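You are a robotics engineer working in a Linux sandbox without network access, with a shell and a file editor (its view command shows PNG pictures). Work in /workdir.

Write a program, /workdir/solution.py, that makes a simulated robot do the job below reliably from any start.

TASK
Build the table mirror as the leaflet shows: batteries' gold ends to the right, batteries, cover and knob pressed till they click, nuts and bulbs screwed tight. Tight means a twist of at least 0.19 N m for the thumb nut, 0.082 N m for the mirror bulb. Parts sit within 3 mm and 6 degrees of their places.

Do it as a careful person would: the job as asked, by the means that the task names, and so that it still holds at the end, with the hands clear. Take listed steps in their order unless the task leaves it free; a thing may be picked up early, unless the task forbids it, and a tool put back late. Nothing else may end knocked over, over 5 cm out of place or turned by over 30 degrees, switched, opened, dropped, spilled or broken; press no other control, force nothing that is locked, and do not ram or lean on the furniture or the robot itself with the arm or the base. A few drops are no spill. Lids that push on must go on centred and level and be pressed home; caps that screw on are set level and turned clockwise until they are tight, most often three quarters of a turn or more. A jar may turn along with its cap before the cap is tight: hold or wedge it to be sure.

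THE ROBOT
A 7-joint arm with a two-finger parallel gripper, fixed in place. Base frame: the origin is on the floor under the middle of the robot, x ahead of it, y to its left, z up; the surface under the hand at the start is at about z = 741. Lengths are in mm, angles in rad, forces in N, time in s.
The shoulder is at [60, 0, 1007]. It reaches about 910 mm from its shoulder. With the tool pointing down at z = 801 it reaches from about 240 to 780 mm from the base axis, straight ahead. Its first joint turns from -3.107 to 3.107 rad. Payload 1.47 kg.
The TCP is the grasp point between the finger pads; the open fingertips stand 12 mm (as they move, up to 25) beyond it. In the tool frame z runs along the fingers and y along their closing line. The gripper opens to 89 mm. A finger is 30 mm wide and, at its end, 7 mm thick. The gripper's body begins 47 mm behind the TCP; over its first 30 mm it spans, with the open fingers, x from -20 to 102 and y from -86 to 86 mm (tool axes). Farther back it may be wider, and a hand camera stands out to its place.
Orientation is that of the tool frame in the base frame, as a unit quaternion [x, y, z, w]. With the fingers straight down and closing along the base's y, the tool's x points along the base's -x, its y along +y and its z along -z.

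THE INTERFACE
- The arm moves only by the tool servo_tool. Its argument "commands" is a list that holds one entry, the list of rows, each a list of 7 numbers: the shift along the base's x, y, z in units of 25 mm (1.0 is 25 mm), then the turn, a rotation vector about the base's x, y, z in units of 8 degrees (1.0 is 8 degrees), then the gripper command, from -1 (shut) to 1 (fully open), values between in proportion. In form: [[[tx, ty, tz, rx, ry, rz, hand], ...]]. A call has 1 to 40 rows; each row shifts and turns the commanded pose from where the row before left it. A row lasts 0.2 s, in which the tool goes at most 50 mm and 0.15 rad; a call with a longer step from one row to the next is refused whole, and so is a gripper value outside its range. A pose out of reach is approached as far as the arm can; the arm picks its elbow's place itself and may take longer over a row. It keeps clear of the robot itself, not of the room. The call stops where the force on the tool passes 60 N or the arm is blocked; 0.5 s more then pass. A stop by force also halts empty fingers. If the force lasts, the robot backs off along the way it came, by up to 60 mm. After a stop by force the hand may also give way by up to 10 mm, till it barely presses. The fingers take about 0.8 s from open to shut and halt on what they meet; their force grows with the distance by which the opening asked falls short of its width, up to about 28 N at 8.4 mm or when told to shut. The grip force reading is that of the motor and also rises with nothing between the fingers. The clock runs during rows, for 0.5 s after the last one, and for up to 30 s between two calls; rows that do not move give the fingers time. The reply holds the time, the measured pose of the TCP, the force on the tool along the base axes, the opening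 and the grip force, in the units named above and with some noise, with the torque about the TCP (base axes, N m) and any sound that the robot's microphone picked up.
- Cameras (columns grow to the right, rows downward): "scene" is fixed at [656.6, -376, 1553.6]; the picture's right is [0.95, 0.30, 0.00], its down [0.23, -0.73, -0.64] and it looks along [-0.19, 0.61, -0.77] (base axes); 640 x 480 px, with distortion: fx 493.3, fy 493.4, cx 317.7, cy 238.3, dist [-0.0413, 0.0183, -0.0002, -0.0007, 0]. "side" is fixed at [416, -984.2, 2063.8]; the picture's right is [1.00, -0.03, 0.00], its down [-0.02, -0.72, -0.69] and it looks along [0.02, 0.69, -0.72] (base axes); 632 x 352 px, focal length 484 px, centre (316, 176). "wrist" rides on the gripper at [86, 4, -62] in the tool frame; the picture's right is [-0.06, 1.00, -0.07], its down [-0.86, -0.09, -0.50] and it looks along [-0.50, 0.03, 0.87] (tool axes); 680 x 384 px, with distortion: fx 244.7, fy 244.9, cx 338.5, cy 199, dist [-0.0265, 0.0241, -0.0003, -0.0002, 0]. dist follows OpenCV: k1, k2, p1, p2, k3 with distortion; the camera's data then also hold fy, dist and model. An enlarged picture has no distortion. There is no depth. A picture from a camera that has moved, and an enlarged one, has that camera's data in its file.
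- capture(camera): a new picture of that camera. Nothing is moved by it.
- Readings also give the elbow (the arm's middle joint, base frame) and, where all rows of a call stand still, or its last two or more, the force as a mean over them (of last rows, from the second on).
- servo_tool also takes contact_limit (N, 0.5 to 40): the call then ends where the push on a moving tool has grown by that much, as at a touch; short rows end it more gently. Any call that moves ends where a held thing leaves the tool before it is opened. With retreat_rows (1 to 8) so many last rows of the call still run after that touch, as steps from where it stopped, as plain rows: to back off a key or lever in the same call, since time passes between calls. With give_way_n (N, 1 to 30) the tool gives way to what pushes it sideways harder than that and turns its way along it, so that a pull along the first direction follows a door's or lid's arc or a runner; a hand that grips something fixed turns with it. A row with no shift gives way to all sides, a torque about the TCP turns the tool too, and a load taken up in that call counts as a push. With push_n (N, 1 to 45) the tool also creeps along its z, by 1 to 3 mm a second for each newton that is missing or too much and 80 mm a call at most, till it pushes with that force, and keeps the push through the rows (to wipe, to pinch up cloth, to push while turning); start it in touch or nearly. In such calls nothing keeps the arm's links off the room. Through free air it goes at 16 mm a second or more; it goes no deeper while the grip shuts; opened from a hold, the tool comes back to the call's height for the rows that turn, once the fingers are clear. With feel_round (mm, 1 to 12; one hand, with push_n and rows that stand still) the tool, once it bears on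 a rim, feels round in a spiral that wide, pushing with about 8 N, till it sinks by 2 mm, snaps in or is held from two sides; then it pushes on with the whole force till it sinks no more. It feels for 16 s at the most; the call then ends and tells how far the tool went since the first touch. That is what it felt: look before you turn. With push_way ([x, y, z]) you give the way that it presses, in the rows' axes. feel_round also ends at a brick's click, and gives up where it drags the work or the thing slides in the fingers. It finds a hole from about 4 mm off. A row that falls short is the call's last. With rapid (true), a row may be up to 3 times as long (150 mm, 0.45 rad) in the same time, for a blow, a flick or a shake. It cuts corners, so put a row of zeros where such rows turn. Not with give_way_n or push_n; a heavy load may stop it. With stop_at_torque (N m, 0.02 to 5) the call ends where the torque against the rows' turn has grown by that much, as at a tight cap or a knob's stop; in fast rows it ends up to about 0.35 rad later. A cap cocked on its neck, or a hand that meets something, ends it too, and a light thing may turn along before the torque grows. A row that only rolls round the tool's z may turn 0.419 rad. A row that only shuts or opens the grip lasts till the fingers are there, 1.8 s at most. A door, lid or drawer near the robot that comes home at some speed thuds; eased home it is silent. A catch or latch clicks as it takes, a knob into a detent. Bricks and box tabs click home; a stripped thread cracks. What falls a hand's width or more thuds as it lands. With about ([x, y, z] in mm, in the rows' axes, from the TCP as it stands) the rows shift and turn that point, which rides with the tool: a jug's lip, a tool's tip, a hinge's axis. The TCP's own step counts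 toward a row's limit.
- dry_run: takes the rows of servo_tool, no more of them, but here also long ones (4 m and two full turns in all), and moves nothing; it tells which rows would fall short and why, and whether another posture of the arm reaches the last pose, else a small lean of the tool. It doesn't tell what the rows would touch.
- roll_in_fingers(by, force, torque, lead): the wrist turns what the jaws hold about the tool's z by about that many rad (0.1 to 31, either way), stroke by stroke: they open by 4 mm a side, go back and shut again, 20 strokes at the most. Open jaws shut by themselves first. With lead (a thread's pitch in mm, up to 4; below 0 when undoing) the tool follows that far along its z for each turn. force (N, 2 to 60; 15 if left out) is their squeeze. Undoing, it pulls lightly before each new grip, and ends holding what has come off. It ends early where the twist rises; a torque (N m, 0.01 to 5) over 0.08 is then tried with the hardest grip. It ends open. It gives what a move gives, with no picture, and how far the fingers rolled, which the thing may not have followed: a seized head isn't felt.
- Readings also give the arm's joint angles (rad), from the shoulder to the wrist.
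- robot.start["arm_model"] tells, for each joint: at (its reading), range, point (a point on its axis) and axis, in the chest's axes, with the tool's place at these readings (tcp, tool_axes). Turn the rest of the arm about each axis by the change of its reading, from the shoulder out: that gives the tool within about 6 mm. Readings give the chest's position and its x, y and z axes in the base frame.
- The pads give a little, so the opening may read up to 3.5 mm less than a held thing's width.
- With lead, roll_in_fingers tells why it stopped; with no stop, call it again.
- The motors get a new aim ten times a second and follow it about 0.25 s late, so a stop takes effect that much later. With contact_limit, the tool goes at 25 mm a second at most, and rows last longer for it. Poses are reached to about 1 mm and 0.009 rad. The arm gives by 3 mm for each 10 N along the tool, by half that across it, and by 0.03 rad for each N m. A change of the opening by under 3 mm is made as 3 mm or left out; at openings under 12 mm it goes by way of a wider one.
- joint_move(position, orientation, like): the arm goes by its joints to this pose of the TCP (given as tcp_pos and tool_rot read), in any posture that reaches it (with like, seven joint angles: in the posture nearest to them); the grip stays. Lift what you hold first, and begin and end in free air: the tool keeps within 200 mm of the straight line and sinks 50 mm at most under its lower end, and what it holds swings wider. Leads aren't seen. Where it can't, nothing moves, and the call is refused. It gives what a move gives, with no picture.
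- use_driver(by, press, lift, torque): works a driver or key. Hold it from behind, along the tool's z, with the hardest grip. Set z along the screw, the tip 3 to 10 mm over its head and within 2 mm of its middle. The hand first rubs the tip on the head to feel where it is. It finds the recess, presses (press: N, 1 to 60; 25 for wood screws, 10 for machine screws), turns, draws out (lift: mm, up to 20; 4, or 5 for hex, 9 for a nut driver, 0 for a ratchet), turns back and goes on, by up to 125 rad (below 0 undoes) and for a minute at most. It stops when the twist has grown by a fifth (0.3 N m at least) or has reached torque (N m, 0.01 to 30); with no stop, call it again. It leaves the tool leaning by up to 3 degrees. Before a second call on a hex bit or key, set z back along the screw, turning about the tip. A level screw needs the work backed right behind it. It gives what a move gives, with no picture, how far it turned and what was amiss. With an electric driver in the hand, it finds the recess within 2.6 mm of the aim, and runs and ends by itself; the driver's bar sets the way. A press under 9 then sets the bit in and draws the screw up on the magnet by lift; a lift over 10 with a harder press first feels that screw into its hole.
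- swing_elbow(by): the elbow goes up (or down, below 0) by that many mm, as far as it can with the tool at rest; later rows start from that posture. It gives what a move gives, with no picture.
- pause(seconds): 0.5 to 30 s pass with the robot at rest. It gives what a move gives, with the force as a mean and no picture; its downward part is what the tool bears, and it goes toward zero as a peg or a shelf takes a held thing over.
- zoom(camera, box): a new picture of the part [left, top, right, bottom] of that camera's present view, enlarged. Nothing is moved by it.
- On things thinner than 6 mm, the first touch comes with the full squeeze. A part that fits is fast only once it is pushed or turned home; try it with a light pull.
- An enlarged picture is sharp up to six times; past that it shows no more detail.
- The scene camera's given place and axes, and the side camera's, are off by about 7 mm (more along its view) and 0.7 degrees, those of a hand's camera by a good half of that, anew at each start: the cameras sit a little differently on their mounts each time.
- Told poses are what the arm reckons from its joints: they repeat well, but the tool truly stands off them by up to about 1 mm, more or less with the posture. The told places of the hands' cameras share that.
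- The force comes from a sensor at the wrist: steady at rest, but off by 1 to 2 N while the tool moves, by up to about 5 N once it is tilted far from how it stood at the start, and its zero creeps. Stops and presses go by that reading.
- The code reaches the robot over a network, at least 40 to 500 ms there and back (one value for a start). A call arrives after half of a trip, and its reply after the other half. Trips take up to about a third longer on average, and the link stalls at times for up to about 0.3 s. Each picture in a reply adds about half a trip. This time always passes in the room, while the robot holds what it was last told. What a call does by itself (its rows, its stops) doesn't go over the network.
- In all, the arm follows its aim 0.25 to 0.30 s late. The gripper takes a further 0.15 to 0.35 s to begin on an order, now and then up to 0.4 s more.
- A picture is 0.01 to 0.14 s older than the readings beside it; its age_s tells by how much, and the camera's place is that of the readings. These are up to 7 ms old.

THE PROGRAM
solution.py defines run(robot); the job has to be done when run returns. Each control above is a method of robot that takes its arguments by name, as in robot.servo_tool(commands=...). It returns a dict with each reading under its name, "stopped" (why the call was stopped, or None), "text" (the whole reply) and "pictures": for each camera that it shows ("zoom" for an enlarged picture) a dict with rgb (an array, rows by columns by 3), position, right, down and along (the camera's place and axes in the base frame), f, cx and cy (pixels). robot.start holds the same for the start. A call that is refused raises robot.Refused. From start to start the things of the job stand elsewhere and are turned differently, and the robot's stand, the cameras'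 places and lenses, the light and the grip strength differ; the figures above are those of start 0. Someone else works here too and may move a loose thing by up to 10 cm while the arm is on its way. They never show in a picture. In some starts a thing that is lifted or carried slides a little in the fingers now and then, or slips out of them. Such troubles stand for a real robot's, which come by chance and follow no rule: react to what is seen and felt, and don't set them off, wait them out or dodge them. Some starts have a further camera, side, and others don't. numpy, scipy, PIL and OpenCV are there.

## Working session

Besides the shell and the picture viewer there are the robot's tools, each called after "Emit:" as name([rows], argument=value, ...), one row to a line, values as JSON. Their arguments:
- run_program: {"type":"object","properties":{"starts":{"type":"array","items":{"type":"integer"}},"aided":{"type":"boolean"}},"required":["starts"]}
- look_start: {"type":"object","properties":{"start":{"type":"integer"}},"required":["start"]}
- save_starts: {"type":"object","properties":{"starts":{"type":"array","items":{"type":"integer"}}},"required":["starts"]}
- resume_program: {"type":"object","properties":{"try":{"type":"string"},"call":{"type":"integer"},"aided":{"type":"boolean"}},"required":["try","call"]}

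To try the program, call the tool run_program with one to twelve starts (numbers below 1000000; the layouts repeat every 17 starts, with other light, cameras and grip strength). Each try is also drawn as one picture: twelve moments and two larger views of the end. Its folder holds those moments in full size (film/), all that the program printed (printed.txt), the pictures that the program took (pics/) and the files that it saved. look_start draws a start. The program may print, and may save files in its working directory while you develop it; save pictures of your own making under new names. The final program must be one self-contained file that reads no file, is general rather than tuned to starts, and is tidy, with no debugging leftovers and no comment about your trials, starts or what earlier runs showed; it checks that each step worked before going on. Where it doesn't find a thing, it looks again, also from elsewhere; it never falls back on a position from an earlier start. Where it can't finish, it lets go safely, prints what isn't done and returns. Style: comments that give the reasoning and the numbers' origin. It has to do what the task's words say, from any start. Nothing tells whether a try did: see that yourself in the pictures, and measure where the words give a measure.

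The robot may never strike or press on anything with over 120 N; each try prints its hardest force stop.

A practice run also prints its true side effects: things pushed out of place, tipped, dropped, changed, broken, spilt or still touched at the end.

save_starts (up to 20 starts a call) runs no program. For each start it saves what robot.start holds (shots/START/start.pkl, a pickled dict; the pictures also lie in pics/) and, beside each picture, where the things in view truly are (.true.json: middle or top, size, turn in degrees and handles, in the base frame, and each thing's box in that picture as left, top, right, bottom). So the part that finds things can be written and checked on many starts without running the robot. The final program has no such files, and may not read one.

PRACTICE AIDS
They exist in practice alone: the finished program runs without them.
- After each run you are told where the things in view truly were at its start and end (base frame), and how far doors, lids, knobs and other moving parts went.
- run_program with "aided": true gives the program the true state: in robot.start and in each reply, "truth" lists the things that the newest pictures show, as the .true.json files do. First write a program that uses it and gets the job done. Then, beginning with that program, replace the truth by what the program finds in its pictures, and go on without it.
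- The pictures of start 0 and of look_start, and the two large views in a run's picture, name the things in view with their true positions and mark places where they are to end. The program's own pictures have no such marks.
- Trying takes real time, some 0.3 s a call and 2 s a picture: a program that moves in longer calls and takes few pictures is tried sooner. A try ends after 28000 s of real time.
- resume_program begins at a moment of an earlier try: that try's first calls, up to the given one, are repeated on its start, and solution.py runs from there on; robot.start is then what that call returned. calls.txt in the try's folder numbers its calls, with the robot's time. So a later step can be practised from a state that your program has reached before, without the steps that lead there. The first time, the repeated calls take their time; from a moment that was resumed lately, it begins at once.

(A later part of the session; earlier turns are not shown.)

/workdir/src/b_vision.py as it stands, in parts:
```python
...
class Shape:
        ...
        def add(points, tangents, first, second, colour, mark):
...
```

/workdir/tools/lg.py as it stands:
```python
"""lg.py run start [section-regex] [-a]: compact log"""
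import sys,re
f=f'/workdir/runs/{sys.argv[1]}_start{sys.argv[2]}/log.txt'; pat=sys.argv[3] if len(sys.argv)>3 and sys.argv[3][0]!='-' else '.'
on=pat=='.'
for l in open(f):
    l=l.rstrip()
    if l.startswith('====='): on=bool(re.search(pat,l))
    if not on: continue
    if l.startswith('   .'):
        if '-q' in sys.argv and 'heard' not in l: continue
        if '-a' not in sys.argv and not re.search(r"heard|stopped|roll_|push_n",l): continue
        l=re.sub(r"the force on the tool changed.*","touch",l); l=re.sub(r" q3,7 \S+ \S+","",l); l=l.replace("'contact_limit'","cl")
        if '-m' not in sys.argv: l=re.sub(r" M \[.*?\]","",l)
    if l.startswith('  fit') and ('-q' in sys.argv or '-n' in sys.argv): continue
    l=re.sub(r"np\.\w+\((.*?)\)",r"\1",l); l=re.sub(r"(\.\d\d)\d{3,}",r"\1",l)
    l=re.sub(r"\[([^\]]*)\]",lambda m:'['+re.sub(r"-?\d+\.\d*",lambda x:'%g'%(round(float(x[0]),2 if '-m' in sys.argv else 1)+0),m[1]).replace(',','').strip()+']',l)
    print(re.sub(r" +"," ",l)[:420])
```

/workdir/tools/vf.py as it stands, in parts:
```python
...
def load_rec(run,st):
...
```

View /workdir/runs/013_start10/film.png

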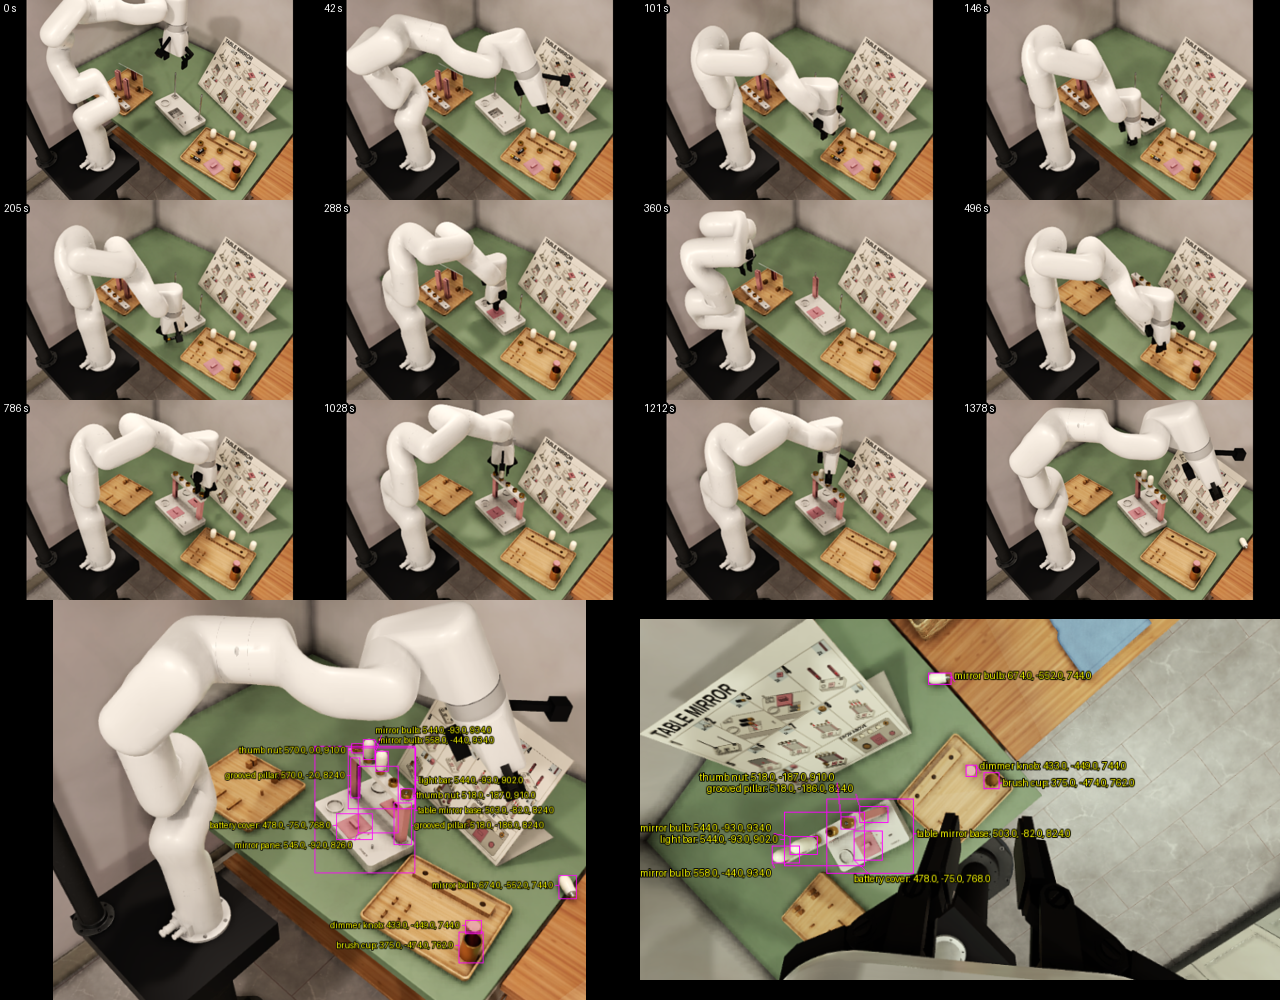

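```bash
cd /workdir && python3 tools/lg.py 013 10 "left nut" -a -m | sed -n '/look_in_hand/,$p' | cut -c1-400
```

```text
 > look_in_hand t 510.5
 fit 368 nut v141+1 r 2.65 share 0.97 at [543.86 6.23 947.05] moved [-0.33 -0.09 0.38] turn [0.04 -0.08 0]
 < look_in_hand (array([-0.42 -0.01 19.53]), array([-0.15 0.01 -57.3])) cpu 0.0
 > track_base t 510.5
 fit 369 base v142+2 r 6 share 0.94 at [501.1 -73.62 823.71] moved [0.44 0.23 0] turn [0 0 -0.01]
 < track_base (True, array([501.1 -73.62 729.92]), -102.05) cpu 0.1
 > lower left nut t 510.5
 . 512.7 servo 6 [563.9 13.7 952.1] err [0.07 0.84 -0.32] F [-0.4 -0.1 -0.4] M [0.02 -0.07 0] w 25.5 27.3
 . 514.8 servo 10 {cl: 6} [563.6 13.1 937.5] err [0 0 0] F [-0.3 0.1 0.1] M [0.01 -0.04 0] w 25.5 27.9 stopped in row 8: touch
 < lower [-100.12 43.77 185.89] cpu 0.0
 > screw left nut nut t 514.8
 . 543.8 roll_ {'by': 6.28, 'force': 20, 'torque': 0.24, 'lead': 1.25} [563.1 12.9 936.1] err [-0.73 0.04 -1.4] F [-0.01 0.41 -0.41] M [-0.05 0 0] w 38.9 0.0 fingers rolled: 6.283 | strokes: 4
 fit 370 nut v144+1 r 4 share 0.96 at [563.12 12.84 916.01] moved [-0.05 -0.06 -1.97] turn [0 0 0]
 . 573.4 roll_ {'by': 6.28, 'force': 20, 'torque': 0.24, 'lead': 1.25} [563.8 12.8 935.1] err [0.7 -0.1 -1] F [0.07 0.38 -0.28] M [-0.02 0.02 0] w 38.9 0.0 fingers rolled: 6.283 | strokes: 4
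 fit 371 nut v145+1 r 4 share 0.95 at [562.91 12.47 914.77] moved [-0.22 -0.37 -1.24] turn [0 0 0]
 . 602.9 roll_ {'by': 6.28, 'force': 20, 'torque': 0.24, 'lead': 1.25} [563.2 13.2 933.7] err [-0.6 0.4 -1.4] F [-0.56 0.46 -0.23] M [-0.06 -0.1 0] w 38.4 0.1 fingers rolled: 6.283 | strokes: 4
 fit 372 nut v146+1 r 4 share 0.94 at [562.98 12.55 913.5] moved [0.08 0.08 -1.27] turn [0 0 0]
 . 632.6 roll_ {'by': 6.28, 'force': 20, 'torque': 0.24, 'lead': 1.25} [563.8 13.5 932.1] err [0.6 0.3 -1.6] F [-0.31 0.06 -0.52] M [-0.03 -0.08 -0.01] w 38.4 0.0 fingers rolled: 6.283 | strokes: 4
 fit 373 nut v147+1 r 4 share 0.93 at [562.94 12.46 912.26] moved [-0.04 -0.09 -1.24] turn [0 0 0]
 . 661.9 roll_ {'by': 6.28, 'force': 20, 'torque': 0.24, 'lead': 1.25} [562.9 13.2 930.6] err [-0.9 -0.3 -1.5] F [-0.19 0.67 -0.55] M [-0.09 -0.03 -0.01] w 38.4 0.2 fingers rolled: 6.283 | strokes: 4
 fit 374 nut v148+1 r 4 share 0.92 at [562.91 12.71 911.06] moved [-0.03 0.25 -1.2] turn [0 0 0]
 . 690.4 roll_ {'by': 6.28, 'force': 20, 'torque': 0.24, 'lead': 1.25} [563.2 13.2 928.5] err [0.3 0 -2.1] F [-0.17 0.5 -0.59] M [-0.05 -0.05 -0.01] w 38.4 0.0 fingers rolled: 6.283 | strokes: 4
 fit 375 nut v149+1 r 4 share 0.92 at [563.02 12.61 909.82] moved [0.11 -0.1 -1.25] turn [0 0 0]
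 . 717.1 roll_ {'by': 6.28, 'force': 20, 'torque': 0.24, 'lead': 1.25} [563.6 13.6 927.8] err [0 0 0] F [-0.22 0.23 -0.42] M [-0.02 -0.05 -0.01] w 38.4 0.1 fingers rolled: 4.311 | strokes: 4 | stopped: the twist at the wrist rose to the torque asked for
 fit 376 nut v150+1 r 4 share 0.93 at [562.86 12.62 909] moved [-0.17 0.01 -0.82] turn [0 0 0]
 . 718.6 servo 1 [563.7 13.6 927.9] err [0.1 0 0.1] F [-0.22 0.11 -0.12] M [-0.07 -0.03 -0.01] w 25.5 27.5
 . 719.8 servo 3 [563.6 13.6 927.9] err [0 0 0.1] F [-0.06 -0.17 -0.12] M [0.03 -0.06 0.15] w 25.5 28.2
 . 720.9 servo 3 [563.7 13.6 927.8] err [0.1 0 0] F [-0.03 -0.01 -0.27] M [-0.06 -0.02 -0.04] w 25.5 28.4
 . 722.1 servo 3 [563.7 13.5 927.8] err [0.1 -0.1 0] F [-0.21 0.09 -0.16] M [-0.02 0 0.13] w 25.5 28.0
 . 723.3 servo 3 [563.7 13.5 927.8] err [0.1 -0.1 0] F [0.04 -0.01 -0.19] M [0.17 0.07 0.09] w 25.5 27.8
 . 724.5 servo 3 [563.7 13.5 927.8] err [0.1 -0.1 0] F [-0.01 0.23 -0.33] M [-0.06 0.02 0.09] w 25.5 27.6
 . 725.7 servo 3 [563.6 13.5 927.8] err [0 -0.1 0] F [-0.07 0.04 -0.19] M [0.16 0.12 0.12] w 25.5 27.9
 . 726.9 servo 3 [563.7 13.5 927.7] err [0.1 -0.1 -0.1] F [-0.01 -0.06 -0.24] M [0.06 0.09 0.01] w 25.5 27.7
 . 728.1 servo 3 [563.7 13.5 927.7] err [0.1 -0.1 -0.1] F [-0.16 0.05 -0.29] M [0.05 -0.08 0.03] w 25.5 27.7
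 . 729.3 servo 1 [563.6 13.7 927.8] err [0 0.1 0] F [-0.27 0.17 -0.32] M [-0.03 -0.05 0] w 33.6 0.0
 . 730.7 servo 4 [562.9 13.4 949.1] err [-0.7 -0.2 -0.05] F [0 0.2 -0.3] M [-0.03 -0.02 -0.01] w 33.6 0.1
 > check_seat left nut nut t 730.7
 . 731.5 servo 1 [563.3 13.5 973.2] err [-0.3 -0.1 -0.95] F [-0.2 0.3 -0.7] M [-0.06 -0.04 0] w 33.6 0.0
 . 732.3 joint [543.4 15.2 981.1] err [-20.2 1.6 6.95] F [-0.5 0.2 -0.5] M [-0.02 -0.07 0] w 33.6 0.2
 fit 377 nut v151+1 r 4 share 0.91 at [563.63 13.18 909.24] moved [0.25 0.46 -0.07] turn [0.27 0.08 -0.01]
```

```bash
cd /workdir && python3 tools/lg.py 013 10 "left bulb" -a -m | sed -n '/look_in_hand/,$p' | cut -c1-400
```

```text
 > look_in_hand t 999.2
 fit 409 bulb v173+1 r 2.65 share 0.71 at [536.35 -45.45 969.6] moved [-0.19 0.25 0.54] turn [0.42 -0.35 0]
 fit 410 bulb v173+1 r 2.65 share 0.69 at [536.27 -45.49 969.38] moved [-0.27 0.21 3.33] turn [0.29 -0.29 0]
 fit 411 bulb v173+1 r 2.65 share 0.32 at [536.23 -45.98 966.11] moved [-0.31 -0.28 3.06] turn [-0.44 0.54 0]
 fit 412 bulb v173+1 r 2.65 share 0.20 at [536.85 -45.91 957.36] moved [0.31 -0.21 -2.69] turn [0.14 -0.27 0]
 fit 413 bulb v173+1 r 2.65 share 0.28 at [536.91 -46.18 955.61] moved [0.37 -0.47 -1.45] turn [-0.14 -0.06 0]
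 fit 414 bulb v173+1 r 2.65 share 0.22 at [536.55 -45.42 951.56] moved [0.01 0.28 -2.49] turn [0.19 -0.15 0]
 fit 415 bulb v173+1 r 2.65 share 0.31 at [537.15 -45.79 949.9] moved [0.61 -0.09 -1.15] turn [0.5 -0.7 0]
 fit 416 bulb v173+1 r 2.65 share 0.27 at [536.92 -46.18 947.28] moved [0.38 -0.47 -0.78] turn [-0.09 -0.14 0.01]
 fit 417 bulb v173+1 r 4.0 share 0.71 at [536.26 -45.53 969.65] moved [-0.29 0.17 0.59] turn [0.72 -0.66 0]
 fit 418 bulb v173+1 r 4.0 share 0.59 at [533.37 -47.86 963.94] moved [-3.19 -2.17 0.89] turn [-0.24 0.39 0]
 fit 419 bulb v173+1 r 4.0 share 0.32 at [537.28 -45.27 953.17] moved [0.69 0.4 -1.88] turn [3.09 -3.98 0]
 fit 420 bulb v173+1 r 4.0 share 0.72 at [536.57 -45.31 970.02] moved [-3.91 -2.69 0.94] turn [0.62 -0.51 0.08]
 fit 421 bulb v173+1 r 4.0 share 0.33 at [539.87 -43.18 958.61] moved [-0.64 -0.57 -4.47] turn [2.96 -3.8 -0.01]
 fit 422 bulb v173+1 r 4.0 share 0.35 at [538.28 -44.72 953.16] moved [-2.25 -2.13 -1.92] turn [1.42 -1.85 -0.08]
 fit 423 bulb v173+1 r 4.0 share 0.70 at [535.49 -46.06 968.55] moved [2.89 2.72 -0.48] turn [0.72 -0.8 -0.11]
 fit 424 bulb v173+1 r 4.0 share 0.70 at [535.2 -46.27 968.17] moved [2.57 2.5 5.14] turn [0.77 -0.89 -0.11]
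 fit 425 bulb v173+1 r 4.0 share 0.48 at [533.03 -48.29 957.52] moved [0.37 0.47 2.49] turn [-8.52 10.94 -0.06]
 fit 426 bulb v173+1 r 4.0 share 0.71 at [536.27 -45.54 969.7] moved [-1.23 -0.59 0.54] turn [-6.26 8.31 0.19]
 fit 427 bulb v173+1 r 4.0 share 0.30 at [537.48 -45.34 959.47] moved [-0.05 -0.4 -3.7] turn [2.38 -3.06 0.01]
 fit 428 bulb v173+1 r 4.0 share 0.31 at [537.4 -45.14 953.87] moved [-0.15 -0.22 -1.3] turn [-3.55 4.51 -0.01]
 fit 429 bulb v173+1 r 4.0 share 0.45 at [543.71 -40.06 973.06] moved [2.27 1.8 3.87] turn [2.2 -2.73 0.07]
 fit 430 bulb v173+1 r 4.0 share 0.34 at [539.61 -43.37 958.28] moved [-1.85 -1.51 -4.91] turn [-3.87 4.94 -0.03]
 fit 431 bulb v173+1 r 4.0 share 0.32 at [537.4 -45.19 953.32] moved [-4.1 -3.35 -1.87] turn [-4.03 5.12 -0.07]
 fit 432 bulb v173+1 r 4.0 share 0.59 at [536.64 -45.2 970.64] moved [3.08 2.83 1.5] turn [-6.12 7.92 -0.02]
 fit 433 bulb v173+1 r 4.0 share 0.68 at [535.03 -46.38 967.96] moved [1.44 1.64 4.82] turn [-6.25 8.06 -0.1]
 fit 434 bulb v173+1 r 4.0 share 0.35 at [534 -47.69 951.82] moved [0.37 0.31 -3.32] turn [1.31 -1.71 -0.03]
 fit 435 bulb v173+1 r 4.0 share 0.69 at [538.5 -43.8 972.27] moved [2.91 2.65 3.08] turn [3.55 -4.43 -0.07]
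 fit 436 bulb v173+1 r 4.0 share 0.55 at [538.54 -43.66 964.28] moved [2.93 2.77 1.09] turn [-7.28 9.34 -0.04]
 fit 437 bulb v173+1 r 4.0 share 0.43 at [534.04 -47.21 954.82] moved [-1.61 -0.79 -0.37] turn [-1.87 2.52 -0.06]
 fit 438 bulb v173+1 r 4.0 share 0.57 at [540.4 -42.2 970.81] moved [0.88 1.16 1.6] turn [-6.55 8.51 -0.01]
 fit 439 bulb v173+1 r 4.0 share 0.56 at [538.2 -43.97 963.18] moved [-1.35 -0.61 -0.03] turn [-8.31 10.74 0]
 fit 440 bulb v173+1 r 4.0 share 0.27 at [540.66 -42.78 956.09] moved [1.09 0.55 0.88] turn [1.05 -1.45 -0.02]
 fit 441 bulb v173+1 r 4.0 share 0.41 at [531.18 -50.45 967.32] moved [-0.47 -0.91 -1.84] turn [1.04 -1.51 0.26]
 fit 442 bulb v173+1 r 4.0 share 0.58 at [534.75 -46.92 964.64] moved [3.08 2.6 1.47] turn [2.02 -2.54 -0.07]
 fit 443 bulb v173+1 r 4.0 share 0.48 at [533.16 -48.83 955.9] moved [1.46 0.67 0.74] turn [-4.22 5.32 0.11]
 fit 444 bulb v173+1 r 4.0 share 0.33 at [538.68 -44.05 968.85] moved [-0.18 -0.17 -0.93] turn [-0.94 1.22 0.02]
 fit 445 bulb v173+1 r 4.0 share 0.16 at [538.5 -44 961.32] moved [-0.38 -0.13 -2.45] turn [-2.38 3.07 0.03]
 fit 446 bulb v173+1 r 4.0 share 0.29 at [535.67 -46.82 952.31] moved [-3.24 -2.96 -3.47] turn [-6.86 8.63 -0.16]
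 fit 447 bulb v173+1 r 4.0 share 0.38 at [545.75 -39.34 974.39] moved [2.96 1.46 4.59] turn [11.96 -15.53 -0.63]
 fit 448 bulb v173+1 r 4.0 share 0.27 at [540.15 -42.93 960.33] moved [-2.67 -2.14 -3.47] turn [-12.55 16.08 -0.14]
 fit 449 bulb v173+1 r 4.0 share 0.35 at [550.38 -35.88 963.99] moved [7.52 4.89 8.2] turn [12.51 -16.21 -0.41]
 fit 450 bulb v173+1 r 4.0 share 0.44 at [534.57 -47.11 970.14] moved [-0.36 -0.15 0.39] turn [-5.22 6.72 0.08]
 fit 451 bulb v173+1 r 4.0 share 0.30 at [533.62 -48.12 964.94] moved [-1.32 -1.17 1.19] turn [0.56 -0.75 -0.05]
 fit 452 bulb v173+1 r 4.0 share 0.37 at [532.98 -48.35 950.66] moved [-2 -1.41 -5.09] turn [-7.14 9.12 -0.1]
 fit 453 bulb v173+1 r 4.0 share 0.29 at [533.91 -48.25 968.62] moved [-0.33 -0.74 -1.22] turn [4.39 -5.73 0.21]
 fit 454 bulb v173+1 r 4.0 share 0.58 at [537.6 -44.44 962.09] moved [3.34 3.05 -1.74] turn [2.14 -2.6 -0.21]
 fit 455 bulb v173+1 r 4.0 share 0.57 at [534.13 -47.27 955.47] moved [-0.16 0.21 -0.37] turn [1.52 -1.89 0]
 fit 456 bulb v173+1 r 4.0 share 0.58 at [540.66 -42.08 967.4] moved [2.49 2.35 -2.46] turn [0.8 -0.98 0]
 fit 457 bulb v173+1 r 4.0 share 0.60 at [538.01 -44.11 962.65] moved [-0.18 0.3 -1.2] turn [1.73 -2.08 -0.1]
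 fit 458 bulb v173+1 r 4.0 share 0.58 at [534.36 -46.99 955.89] moved [-3.87 -2.6 0.03] turn [0.44 -0.49 0.09]
 fit 459 bulb v173+1 r 4.0 share 0.49 at [527.49 -52.44 967.84] moved [-2.81 -1.85 -1.97] turn [3.84 -4.75 -0.34]
 fit 460 bulb v173+1 r 4.0 share 0.25 at [531.19 -49.65 961.44] moved [0.87 0.93 -2.37] turn [-1.85 2.42 -0.16]
 fit 461 bulb v173+1 r 4.0 share 0.58 at [534.25 -47.17 955.89] moved [3.89 3.39 0.08] turn [2.09 -2.6 -0.08]
 < look_in_hand (array([0.18 -0.29 20.16]), array([-0.76 0.18 -57.29])) cpu 1.0
 > track_base t 999.2
 fit 462 base v174+2 r 6 share 0.92 at [501 -73.81 823.7] moved [1.53 -0.5 0] turn [0 0 -0.06]
 < track_base (True, array([501 -73.81 729.92]), -102.04) cpu 0.1
 . 1001.3 servo 1 [536.4 -44.8 1012.5] err [0.16 0.11 -0.56] F [-0.5 0.2 -1] M [-0.02 -0.08 0] w 26.5 28.0
 . 1002.4 joint [538.3 -45.2 1013] err [2.06 -0.29 -0.06] F [-0.4 0.1 -0.6] M [-0.02 -0.07 0] w 26.0 27.8
 . 1003.4 servo 2 [538.6 -45.6 987.7] err [0.68 0 -0.36] F [-0.2 0.3 -1.1] M [-0.05 -0.05 0] w 26.0 27.5
 > look_in_hand t 1003.4
 fit 463 bulb v176+1 r 2.65 share 0.73 at [538.33 -45.48 967.36] moved [-0.04 -0.02 -0.07] turn [0.1 0.05 0.01]
 fit 464 bulb v176+1 r 2.65 share 0.73 at [538.13 -45.57 966.88] moved [-0.24 -0.11 2.45] turn [-0.16 0.2 0]
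 fit 465 bulb v176+1 r 2.65 share 0.30 at [538.03 -45.69 963.78] moved [-0.34 -0.22 2.35] turn [-0.58 0.72 0]
 fit 466 bulb v176+1 r 2.65 share 0.19 at [538.48 -45.84 956.75] moved [0.11 -0.38 -1.68] turn [-0.19 0.11 -0.01]
 fit 467 bulb v176+1 r 2.65 share 0.20 at [538.62 -45.65 953.92] moved [0.26 -0.18 -1.51] turn [0.12 -0.26 0]
 fit 468 bulb v176+1 r 2.65 share 0.21 at [538.24 -45.68 951.33] moved [-0.13 -0.21 -1.1] turn [-0.29 0.3 0]
 fit 469 bulb v176+1 r 2.65 share 0.23 at [538.86 -45.31 948.3] moved [0.49 0.16 -1.13] turn [0.57 -0.81 0]
 fit 470 bulb v176+1 r 2.65 share 0.25 at [538.44 -45.53 945.76] moved [0.07 -0.07 -0.67] turn [-0.01 -0.02 0]
 fit 471 bulb v176+1 r 4.0 share 0.75 at [537.79 -45.85 966.59] moved [-0.58 -0.38 -0.84] turn [0.05 -0.02 0]
 fit 472 bulb v176+1 r 4.0 share 0.63 at [535.22 -48.06 961.51] moved [-3.12 -2.53 0.08] turn [-0.83 1.03 -0.01]
 fit 473 bulb v176+1 r 4.0 share 0.29 at [539.86 -44.33 952.15] moved [1.56 1.3 -1.28] turn [3 -3.8 0.03]
 fit 474 bulb v176+1 r 4.0 share 0.72 at [538.46 -45.39 967.53] moved [-3.85 -3 0.15] turn [0.07 0.12 0]
 fit 475 bulb v176+1 r 4.0 share 0.30 at [543.65 -41.87 958.16] moved [1.37 0.59 -3.22] turn [2.11 -2.76 -0.08]
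 fit 476 bulb v176+1 r 4.0 share 0.32 at [540.5 -43.99 951.07] moved [-1.74 -1.44 -2.31] turn [1.11 -1.39 0]
 fit 477 bulb v176+1 r 4.0 share 0.64 at [538.09 -45.57 967.48] moved [3.66 2.97 -0.01] turn [0.34 -0.48 -0.02]
 fit 478 bulb v176+1 r 4.0 share 0.70 at [536.94 -46.47 965.52] moved [2.54 2.15 4.04] turn [0.18 -0.27 -0.03]
 fit 479 bulb v176+1 r 4.0 share 0.42 at [532.9 -49.57 953.5] moved [-1.46 -0.85 0.01] turn [-5.18 6.68 -0.12]
 fit 480 bulb v176+1 r 4.0 share 0.75 at [538 -45.73 966.96] moved [-1.17 -0.89 -0.6] turn [-6.89 8.94 0]
 fit 481 bulb v176+1 r 4.0 share 0.21 at [540.1 -43.99 962.97] moved [0.95 0.92 1.41] turn [6.69 -8.51 0.1]
 fit 482 bulb v176+1 r 4.0 share 0.29 at [540.51 -43.58 954.5] moved [1.41 1.42 0.94] turn [-3.41 4.43 -0.03]
 fit 483 bulb v176+1 r 4.0 share 0.36 at [550.93 -36.32 974.68] moved [7.81 5.44 7.18] turn [-3.49 4.34 -0.33]
 fit 484 bulb v176+1 r 4.0 share 0.24 at [543.89 -41.33 960.29] moved [0.8 0.49 -1.21] turn [-4.01 5.13 -0.08]
 fit 485 bulb v176+1 r 4.0 share 0.29 at [539.92 -44.3 952.14] moved [-3.13 -2.38 -1.37] turn [-4.13 5.34 -0.03]
 fit 486 bulb v176+1 r 4.0 share 0.64 at [538.84 -45.05 968.79] moved [3.6 2.86 1.18] turn [-6.48 8.46 0.04]
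 fit 487 bulb v176+1 r 4.0 share 0.69 at [536.88 -46.51 965.47] moved [1.68 1.48 3.86] turn [-6.84 8.69 -0.14]
 fit 488 bulb v176+1 r 4.0 share 0.37 at [534.11 -48.75 949.51] moved [-1.06 -0.67 -4.11] turn [-1.04 1.33 -0.09]
 fit 489 bulb v176+1 r 4.0 share 0.71 at [540.46 -43.76 969.8] moved [2.9 2.34 2.29] turn [2.76 -3.53 0.03]
 fit 490 bulb v176+1 r 4.0 share 0.57 at [540.58 -43.69 962.11] moved [3.05 2.48 0.6] turn [-7.89 10.1 -0.1]
 fit 491 bulb v176+1 r 4.0 share 0.43 at [535.9 -47.36 952.73] moved [-1.59 -1.09 -0.78] turn [-2.31 2.97 -0.02]
 fit 492 bulb v176+1 r 4.0 share 0.59 at [540.74 -43.47 968.44] moved [-0.76 -0.45 0.99] turn [-1.51 1.91 0.04]
 fit 493 bulb v176+1 r 4.0 share 0.59 at [540.61 -43.69 961.73] moved [-0.86 -0.6 0.28] turn [-8.71 11.2 -0.13]
 fit 494 bulb v176+1 r 4.0 share 0.15 at [542.93 -42.36 953.71] moved [1.5 0.83 0.26] turn [1.13 -1.55 -0.04]
 fit 495 bulb v176+1 r 4.0 share 0.54 at [532.59 -49.06 965.31] moved [-1.03 0.12 -2.25] turn [0.43 -0.45 -0.29]
 fit 496 bulb v176+1 r 4.0 share 0.60 at [537.52 -46.01 964.71] moved [3.92 3.24 3.14] turn [2.14 -2.71 -0.02]
 fit 497 bulb v176+1 r 4.0 share 0.54 at [535.67 -47.93 955.8] moved [2.12 1.42 2.24] turn [-4.3 5.42 0.04]
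 fit 498 bulb v176+1 r 4.0 share 0.23 at [539.32 -44.8 969.39] moved [-0.98 -0.85 1.27] turn [0.89 -1.09 0.13]
 fit 499 bulb v176+1 r 4.0 share 0.25 at [544.33 -41.87 965.67] moved [4.05 2.15 3.54] turn [8.39 -11.05 -0.31]
 fit 500 bulb v176+1 r 4.0 share 0.23 at [537.79 -46.08 951.12] moved [-2.45 -1.97 -3] turn [-5.76 7.47 0.04]
 fit 501 bulb v176+1 r 4.0 share 0.41 at [546.38 -39.82 970.41] moved [2.14 1.05 2.35] turn [6.09 -7.94 -0.35]
 fit 502 bulb v176+1 r 4.0 share 0.24 at [545.07 -41.73 964.97] moved [0.85 -0.79 2.9] turn [-1.4 1.42 -0.77]
 fit 503 bulb v176+1 r 4.0 share 0.34 at [549.42 -37.61 958.85] moved [5.24 3.42 4.78] turn [8.85 -11.49 -0.16]
 fit 504 bulb v176+1 r 4.0 share 0.37 at [537.97 -45.8 970.47] moved [1.6 1.22 2.3] turn [-6.94 8.9 0.01]
 fit 505 bulb v176+1 r 4.0 share 0.45 at [533.31 -50.17 961.16] moved [-3.03 -3.08 -1.02] turn [6.84 -8.93 -0.04]
 fit 506 bulb v176+1 r 4.0 share 0.25 at [536.88 -46.51 951.37] moved [0.58 0.68 -2.81] turn [-0.69 0.94 -0.04]
 fit 507 bulb v176+1 r 4.0 share 0.33 at [534.9 -47.45 966.17] moved [-1.5 -0.46 -1.83] turn [4.79 -6 -0.15]
 fit 508 bulb v176+1 r 4.0 share 0.60 at [540.25 -43.97 961.14] moved [3.88 3.1 -0.87] turn [1.67 -2.08 -0.09]
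 fit 509 bulb v176+1 r 4.0 share 0.58 at [535.61 -47.63 952.67] moved [-0.73 -0.46 -1.33] turn [0.74 -0.97 0.12]
 fit 510 bulb v176+1 r 4.0 share 0.58 at [543.09 -41.75 965.87] moved [2.75 2.16 -2.08] turn [-0.25 0.32 0]
 fit 511 bulb v176+1 r 4.0 share 0.62 at [539.89 -44.21 960.24] moved [-0.42 -0.22 -1.71] turn [0.94 -1.14 -0.08]
 fit 512 bulb v176+1 r 4.0 share 0.59 at [536.24 -47.07 953.81] moved [-4.03 -2.99 -0.14] turn [-0.24 0.28 0.14]
 fit 513 bulb v176+1 r 4.0 share 0.48 at [530.82 -51.25 967.14] moved [-1.64 -1.18 -0.92] turn [1.73 -2.11 -0.19]
 fit 514 bulb v176+1 r 4.0 share 0.31 at [531.41 -51.18 957.76] moved [-1.03 -1.03 -4.3] turn [-0.33 0.37 0.14]
 fit 515 bulb v176+1 r 4.0 share 0.58 at [536.28 -47.16 954.02] moved [3.88 3.08 -0.04] turn [1.44 -1.88 0.1]
 < look_in_hand (array([-0.5 -0.34 21.01]), array([-0.81 0.21 -57.29])) cpu 1.0
 > track_base t 1003.4
 fit 516 base v177+2 r 6 share 0.92 at [500.92 -73.72 823.7] moved [-0.08 0.09 0] turn [0 0 -0.02]
 < track_base (True, array([500.92 -73.72 729.92]), -102.06) cpu 0.1
 fit 517 bar v179+1 r 2 share 0.91 at [542.81 -81.94 901.15] moved [-0.03 0.74 0] turn [0 0 -0.36]
 > lower left bulb t 1003.4
 . 1006.6 servo 6 [554.4 -31.9 974.7] err [-0.11 0.29 -0.18] F [-0.3 0.3 -0.6] M [-0.04 -0.06 0] w 26.5 28.0
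 . 1008.5 servo 9 {cl: 6} [552.9 -33 960.7] err [0 0 0] F [-3.7 -0.2 0.6] M [-0.09 -0.18 0.01] w 26.5 27.7 stopped in row 7: touch
 < lower [-51.62 42.79 184.12] cpu 0.0
 > screw left bulb bulb t 1008.5
 . 1028.5 roll_ {'by': 6.28, 'force': 20, 'torque': 0.11, 'lead': 2} [554 -32.1 958.7] err [-0.51 0.09 -2] F [-0.3 0.25 -1.39] M [-0.05 -0.05 -0.01] w 38.9 0.0 fingers rolled: 6.283 | strokes: 3
 fit 518 bulb v180+1 r 4 share 0.81 at [552.69 -32.71 939.89] moved [0.54 0.55 0.19] turn [0 0 0]
 . 1056.4 roll_ {'by': 6.28, 'force': 20, 'torque': 0.11, 'lead': 2} [553.8 -32.4 955.9] err [-0.2 -0.3 -2.8] F [-0.35 0.52 -0.63] M [-0.07 -0.05 0] w 38.9 0.0 fingers rolled: 6.283 | strokes: 3
 fit 519 bulb v181+1 r 4 share 0.81 at [552.87 -32.7 937.09] moved [0.19 0.02 -2.8] turn [0 0 0]
 . 1081.8 roll_ {'by': 6.28, 'force': 20, 'torque': 0.11, 'lead': 2} [554.2 -32 954.5] err [0 0 0] F [-0.42 0.19 -0.68] M [-0.07 -0.05 0.01] w 38.9 0.0 fingers rolled: 2.409 | strokes: 3 | stopped: the twist at the wrist rose to the torque asked for
 fit 520 bulb v182+1 r 4 share 0.78 at [553.7 -32.82 934.88] moved [0.83 -0.12 -2.21] turn [0 0 0]
 . 1083.1 servo 1 [554.3 -32 954.6] err [0.1 0 0.1] F [-0.13 0.46 -0.79] M [-0.06 -0.05 -0.01] w 26.5 28.1
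 . 1084.3 servo 3 [554.3 -32 954.6] err [0.1 0 0.1] F [-0.02 0.34 -0.86] M [-0.05 -0.04 0.07] w 26.5 27.4
 . 1085.5 servo 3 [554.3 -32 954.6] err [0.1 0 0.1] F [-0.1 0.24 -0.85] M [-0.03 -0.04 0.08] w 26.5 28.0
 . 1086.7 servo 3 [554.3 -32 954.6] err [0.1 0 0.1] F [-0.19 0.08 -0.85] M [-0.03 -0.05 0.08] w 26.5 27.9
 . 1087.9 servo 3 [554.3 -32 954.6] err [0.1 0 0.1] F [-0.15 0.26 -0.57] M [-0.06 -0.04 0.05] w 26.5 28.0
 . 1089.1 servo 3 [554.3 -32 954.6] err [0.1 0 0.1] F [-0.28 0.13 -0.6] M [-0.04 -0.07 0.15] w 26.5 27.6
 . 1090.3 servo 1 [554.3 -32 954.5] err [0.1 0 0] F [-0.2 0.32 -0.76] M [-0.04 -0.01 0] w 34.7 0.1
 . 1092.3 servo 7 [554.3 -32 997.9] err [0.1 0 0.11] F [-0.1 0.3 -0.7] M [-0.05 -0.01 0] w 34.7 0.0
 > check_seat left bulb bulb t 1092.3
 . 1093.1 servo 1 [554 -31.9 1022.2] err [-0.2 0.1 -0.59] F [-0.6 0.4 -1.2] M [-0.05 -0.08 0] w 34.7 0.1
 . 1093.9 joint [556.5 -12.3 1030.3] err [2.3 19.7 7.51] F [-0.1 0.3 -0.5] M [-0.04 -0.02 0.01] w 34.7 0.0
 fit 521 bulb v183+1 r 4 share 0.91 at [554.08 -32.21 934.92] moved [0.36 0.26 0.74] turn [0.26 -0.13 0]
```

```bash
cd /workdir && cat > tmp/t20.py <<'E'
exec(open('/workdir/tools/vf.py').read())
V,F,O=load_rec('013',10)
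tr=[o for o in O if o[0]=='truth']
print(len(V),len(F),len(tr))
seen=set()
for o in tr[::-1]:
    for t in o[3]:
        if t['name'] not in seen and t['name'].split()[-1] in('nut','bulb','base'): seen.add(t['name']); print(o[1],t)
E
python3 tmp/t20.py; for s in 3 9 10; do echo "# $s"; python3 tools/lg.py 013 $s "nut|left bulb|middle bulb" -a -m -n | awk '/> screw/{on=1;print} /check_seat/{on=0} on&&/roll_/{match($0,/fingers rolled.*/); r=substr($0,RSTART+16,60); if(r !~ /^6.283/) print "  ",$2,r; else printf "."} on&&/servo 3/{match($0,/M \[[^]]*\]/); printf "%s", substr($0,RSTART+1,RLENGTH-1)} /check_seat/{print ""}'; done
```

```text
230 998 230
None {'name': 'table mirror base', 'centre': [503.0, -82.0, 824.0], 'size': [253.0, 136.0, 187.0], 'yaw': -106.0, 'tilt': 0, 'foot_top_z': [731.0, 918.0]}
None {'name': 'thumb nut', 'centre': [570.0, 0.0, 910.0], 'size': [26.0, 26.0, 14.0], 'yaw': 41.0, 'tilt': 0, 'foot_top_z': [903.0, 917.0]}
None {'name': 'mirror bulb', 'centre': [558.0, -44.0, 934.0], 'size': [27.0, 27.0, 60.0], 'yaw': 64.0, 'tilt': 0, 'foot_top_z': [904.0, 964.0]}
# 3
 > screw left nut nut t 551.6
....   723.7 5.76 | strokes: 5 | stopped: the grip shut on nothing
 [0.05 0.01 -0.01] [0.06 -0.01 -0.01] [0.05 0 -0.01] [0.06 -0.02 -0.01] [0.09 -0.04 -0.01] [0.05 -0.02 -0.01] [0.07 -0.04 -0.01] [0.07 -0.05 -0.01]
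 > screw right nut nut t 769.7
.......   979.2 1.222 | strokes: 3 | stopped: the twist at the wrist rose to
 [0.19 -0.11 0.16] [0.18 -0.09 0.02] [0.04 -0.08 0.29]
 > screw left bulb bulb t 1018.3
..   1090.3 0.192 | strokes: 2 | stopped: the twist at the wrist rose to
 [-0.01 0.01 0.13]
 > screw middle bulb bulb t 1130.3
..   1201.6 0.192 | strokes: 2 | stopped: the twist at the wrist rose to
 [0.02 0.01 0.12]
# 9
 > screw left nut nut t 826.9
.....   985.4 1.484 | strokes: 3 | stopped: the twist at the wrist rose to
 [0.31 -0.11 0.03] [-0.04 -0.12 0.26] [0.11 -0.12 -0.01]
 > screw right nut nut t 1023.5
.....   1178.1 1.885 | strokes: 3 | stopped: the twist at the wrist rose to
 [0.34 -0.17 0.19] [-0.02 -0.09 0.29] [0.16 -0.08 -0.03]
 > screw left bulb bulb t 1254.2
..   1318.3 0.541 | strokes: 2 | stopped: the twist at the wrist rose to
 [0.18 -0.09 0.07] [0.14 -0.08 0.13]
 > screw middle bulb bulb t 1365.8
..   1440.0 0.75 | strokes: 3 | stopped: the twist at the wrist rose to 
 [0.14 -0.01 0.08] [0.14 -0.05 0.41]
# 10
 > screw left nut nut t 514.8
......   717.1 4.311 | strokes: 4 | stopped: the twist at the wrist rose to
 [0.03 -0.06 0.15] [-0.06 -0.02 -0.04] [-0.02 0 0.13] [0.17 0.07 0.09] [-0.06 0.02 0.09] [0.16 0.12 0.12] [0.06 0.09 0.01] [0.05 -0.08 0.03]
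 > screw right nut nut t 756.8
......   960.3 4.311 | strokes: 4 | stopped: the twist at the wrist rose to
 [0 0.01 0.23] [0.04 -0.03 0.1] [0.24 -0.12 0.2] [0.13 -0.04 0.22] [0.14 -0.07 0.16] [0.16 -0.11 0.24] [0.16 -0.14 0.09] [0.02 -0.01 0.25] [-0.07 -0.11 0]
 > screw left bulb bulb t 1008.5
..   1081.8 2.409 | strokes: 3 | stopped: the twist at the wrist rose to
 [-0.05 -0.04 0.07] [-0.03 -0.04 0.08] [-0.03 -0.05 0.08] [-0.06 -0.04 0.05] [-0.04 -0.07 0.15]
 > screw middle bulb bulb t 1122.9
..   1207.3 3.316 | strokes: 3 | stopped: the twist at the wrist rose to
 [-0.09 -0.02 0.08] [-0.1 -0.01 0.29]
```

```bash
cd /workdir && python3 tools/lg.py 013 10 "right bulb t 1216" -a -n | sed -n '/look_in_hand/,$p' | grep -v '> look_in\|> track' | cut -c1-200 | head -40
```

```text
 < look_in_hand (array([-0.8 -0.3 21.4]), array([-1.7 -0.3 -57.3])) cpu 1.3
 < track_base (True, array([500.4 -74 729.9]), -102.06) cpu 0.1
 . 1239.3 servo 2 [525.6 -112.6 1045.1] err [-0.3 0 -0.3] F [-0.1 0.4 -1.1] w 26.5 28.2
 . 1240.2 joint [526 -114.1 1045.7] err [0.1 -1.5 0.3] F [-0.1 0.5 -1.2] w 26.5 28.2
 . 1241.3 servo 3 [525.8 -114 995] err [0.3 0.3 -0.4] F [0.1 0.5 -0.8] w 26.5 27.4
 < look_in_hand (array([-0.9 -0.3 21.5]), array([-1.7 -0.5 -57.3])) cpu 1.1
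 < track_base (True, array([499.5 -76.2 729.9]), -102.16) cpu 0.1
 > lower right bulb t 1241.3
 . 1245.1 servo 8 [530.6 -131.6 962] err [0.3 2.2 1.2] F [-1.3 4.2 1.8] w 26.0 27.7
 . 1246.1 servo 9 {cl: 6} [530.6 -131.6 962] err [0 0 0] F [-1.8 4.1 0.8] w 26.0 28.0 stopped in row 3: touch
 < look_in_hand (array([-4.9 -0.4 24.9]), array([-17.1 -0.5 -54.7])) cpu 1.2
 . 1264.4 servo 3 {'push_n': 6, 'push_way': [0 0 -1], 'feel_round': 3} [531.9 -132.1 961.5] err [1.6 1.7 -0.5] F [-1 0.9 4.7] w 26.0 27.3 the tool went since the first touch: [1.3 -0.5 -0.3]
 . 1265.5 servo 9 {cl: 6} [531.9 -132.1 961.5] err [0 0 0] F [-2.2 1 -0.1] w 26.0 27.9 stopped in row 3: touch
 < look_in_hand (array([-5.2 -0.5 24.8]), array([-16.9 -0.5 -54.7])) cpu 1.1
 . 1283.9 servo 3 {'push_n': 6, 'push_way': [0 0 -1], 'feel_round': 3} [532.3 -132.2 961.4] err [0.4 -0.1 -0.1] F [-0.9 0.5 4.7] w 26.0 27.9 the tool went since the first touch: [0.4 -0.1 -0.1]
 . 1285.1 servo 9 {cl: 6} [532.2 -132.2 961.4] err [0 0 0] F [1.9 -1 -0.6] w 26.0 27.8 stopped in row 3: touch
 < look_in_hand (array([-6.4 -0.7 25.7]), array([-18.3 -0.4 -54.3])) cpu 1.1
 . 1297.5 servo 3 {'push_n': 6, 'push_way': [0 0 -1], 'feel_round': 3} [532.8 -132.3 961.4] err [0 0 0] F [0 0.7 4.7] w 26.0 27.8 the tool went since the first touch: [0.5 -0.1 0] | stopped in row 3: 
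 . 1298.7 servo 9 {cl: 6} [532.8 -132.3 961.4] err [0 0 0] F [-0.4 0.6 -0.4] w 26.0 27.5 stopped in row 3: touch
 < look_in_hand (array([-5.9 -0.8 25.2]), array([-17.6 -0.3 -54.5])) cpu 1.1
 . 1311.3 servo 3 {'push_n': 6, 'push_way': [0 0 -1], 'feel_round': 3} [535.3 -133.3 961.4] err [0 0 0] F [-1.1 0.5 5.1] w 26.0 27.6 the tool went since the first touch: [2.5 -0.7 0.1] | stopped in ro
 . 1312.5 servo 9 {cl: 6} [535.2 -133.2 961.4] err [0 0 0] F [-3.1 0.9 0.5] w 26.0 27.9 stopped in row 3: touch
 < look_in_hand (array([-5.9 -0.7 25]), array([-18 -0.2 -54.4])) cpu 1.1
 . 1324.2 servo 3 {'push_n': 6, 'push_way': [0 0 -1], 'feel_round': 3} [533.1 -132.6 961.4] err [0 0 0] F [-3.9 1.4 5.1] w 26.0 27.8 the tool went since the first touch: [-2.4 0.4 -0.2] | stopped in r
SETBACK in lower : the right bulb does not go down into its place
 > recover t 1324.2
 . 1325.5 servo 4 [533 -132.6 961.4] err [-0.1 0 0] F [-3.2 0.7 0.6] w 26.0 28.3
 > set_down t 1325.5
 . 1327.6 servo 2 [534.5 -133.1 1002.7] err [1.4 -0.5 -1.8] F [0 0.4 -0.9] w 26.0 27.8
 . 1330.4 joint [500.8 -419.7 1005.1] err [-32.3 -287.1 0.6] F [-0.4 1.2 -0.8] w 26.0 28.3
 . 1332.7 servo 8 [535 -453.1 829.6] err [0.2 0.5 0.1] F [-0.5 1.1 -0.2] w 26.0 28.2
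 < look_in_hand (array([-1.3 -0.6 21.2]), array([-8 0.1 -56.7])) cpu 1.1
 . 1336.1 servo 4 [534.8 -464.6 820.9] err [-0.2 -0.2 -0.5] F [-0.3 0.9 -0.4] w 26.0 28.0
 . 1339.8 servo 15 {cl: 3} [534.8 -465.1 796.4] err [0 0 0] F [0 0.6 0.2] w 26.0 27.9 stopped in row 15: touch
 . 1341.4 servo 1 [534.8 -465.1 796.5] err [-0.2 -0.7 0.1] F [-0.1 0.7 -0.2] w 32.9 0.0
 . 1343.4 servo 7 [535.3 -464.1 841.1] err [0.3 0.3 0.9] F [-0.1 0.9 -0.6] w 32.9 0.1
 . 1345.0 servo 5 [534.8 -464.5 880.6] err [-0.2 -0.1 0.4] F [-0.3 0.7 -0.7] w 32.9 0.0
```

```bash
cd /workdir && grep -n 'bulb", "bulb"' solution.py; python3 tools/lg.py 013 10 "middle bulb" -a -n | sed -n '/look_in_hand/,/> screw/p' | grep -v '> look_in\|> track' | cut -c1-200; python3 tools/lg.py 013 10 "right bulb t 1216" -a | grep -E "fit [0-9]+ (bar|base)|plan_move|bulb v2[0-9]+.1 r 2.65" | awk '!s[$4]++' | cut -c1-200
```

```text
1501:    Seat("left bulb", "bulb", (-SOCKET_PITCH, ROD_Y, 178.5), UPRIGHT, 12, 8),
1502:    Seat("middle bulb", "bulb", (0, ROD_Y, 178.5), UPRIGHT, 12, 8),
1503:    Seat("right bulb", "bulb", (SOCKET_PITCH, ROD_Y, 178.5), UPRIGHT, 12, 8),
 < look_in_hand (array([0.4 0.2 21]), array([-1 0.1 -57.3])) cpu 0.1
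 < track_base (True, array([500.6 -73.8 729.9]), -102.02) cpu 0.1
 . 1116.4 servo 2 [543.5 -62 1039.1] err [-0.1 0.3 0.3] F [-0.4 0.5 -1.1] w 26.0 27.9
 . 1117.4 joint [543.8 -63.1 1039.2] err [0.2 -0.8 0.4] F [-0.4 0.1 -0.9] w 26.0 27.9
 . 1118.8 servo 4 [543.6 -62.9 988.4] err [0.1 -0.2 -0.4] F [-0.1 0.5 -0.9] w 26.0 27.5
 < look_in_hand (array([0.3 0.3 21.1]), array([-1.4 0.2 -57.3])) cpu 0.1
 < track_base (True, array([500.8 -73.5 729.9]), -101.99) cpu 0.1
 > lower middle bulb t 1118.8
 . 1120.9 servo 5 [542.7 -81.5 974.1] err [-0.2 0 -0.3] F [-0.3 0.4 -0.7] w 26.0 28.3
 . 1122.9 servo 9 {cl: 6} [542.8 -81.4 962.3] err [0 0 0] F [0 0.2 -0.1] w 26.0 28.2 stopped in row 7: touch
 < lower [-1.1 43.4 185.2] cpu 0.0
 > screw middle bulb bulb t 1122.9
 > plan_move bulb t 1219.5
 < plan_move ('cost 0.06 g0.00 w27 open 39 part 33 tilt 0 0', array([0 0 27])) cpu 0.0
 fit 558 bulb v205+1 r 2.65 share 0.69 at [525.9 -112.4 977.6] moved [0.3 0.1 0.6] turn [-0.8 0 0]
 fit 611 base v206+2 r 6 share 0.92 at [500.4 -74 823] moved [-0.4 -0.5 -0.5] turn [0 0 0]
 fit 612 bulb v208+1 r 2.65 share 0.72 at [525.6 -112.7 973.3] moved [0 0.1 -0.1] turn [-0.1 0.2 0]
 fit 665 base v209+2 r 6 share 0.74 at [499.5 -76.2 820.3] moved [-0.9 -2.2 -2.2] turn [0 0 0]
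 fit 666 bar v211+1 r 2 share 0.40 at [540.7 -86.2 889.4] moved [0.1 -1.4 -1.6] turn [0 0 -0.1]
 fit 667 bulb v212+1 r 2.65 share 0.73 at [530.5 -130.2 940.7] moved [0.2 -0.3 0.3] turn [0.2 0 0]
 fit 720 bulb v213+1 r 2.65 share 0.74 at [530.5 -126.9 936.6] moved [0 0.3 0.1] turn [0.2 0.1 0]
 fit 773 bulb v214+1 r 2.65 share 0.70 at [530.6 -126.7 936.6] moved [0.2 0.1 0.1] turn [-0.1 -0.1 0.1]
 fit 826 bulb v215+1 r 2.65 share 0.72 at [530.8 -125.7 935.8] moved [0.1 -0.1 0.2] turn [0.2 0 0.1]
 fit 879 bulb v216+1 r 2.65 share 0.72 at [533.2 -126.8 936.5] moved [-0.1 -0.1 0.2] turn [-0.2 -0.1 0.2]
 fit 932 bulb v217+1 r 2.65 share 0.61 at [535.5 -440.2 807.8] moved [-0.1 -0.5 0.3] turn [-0.3 -0.4 0.4]
```

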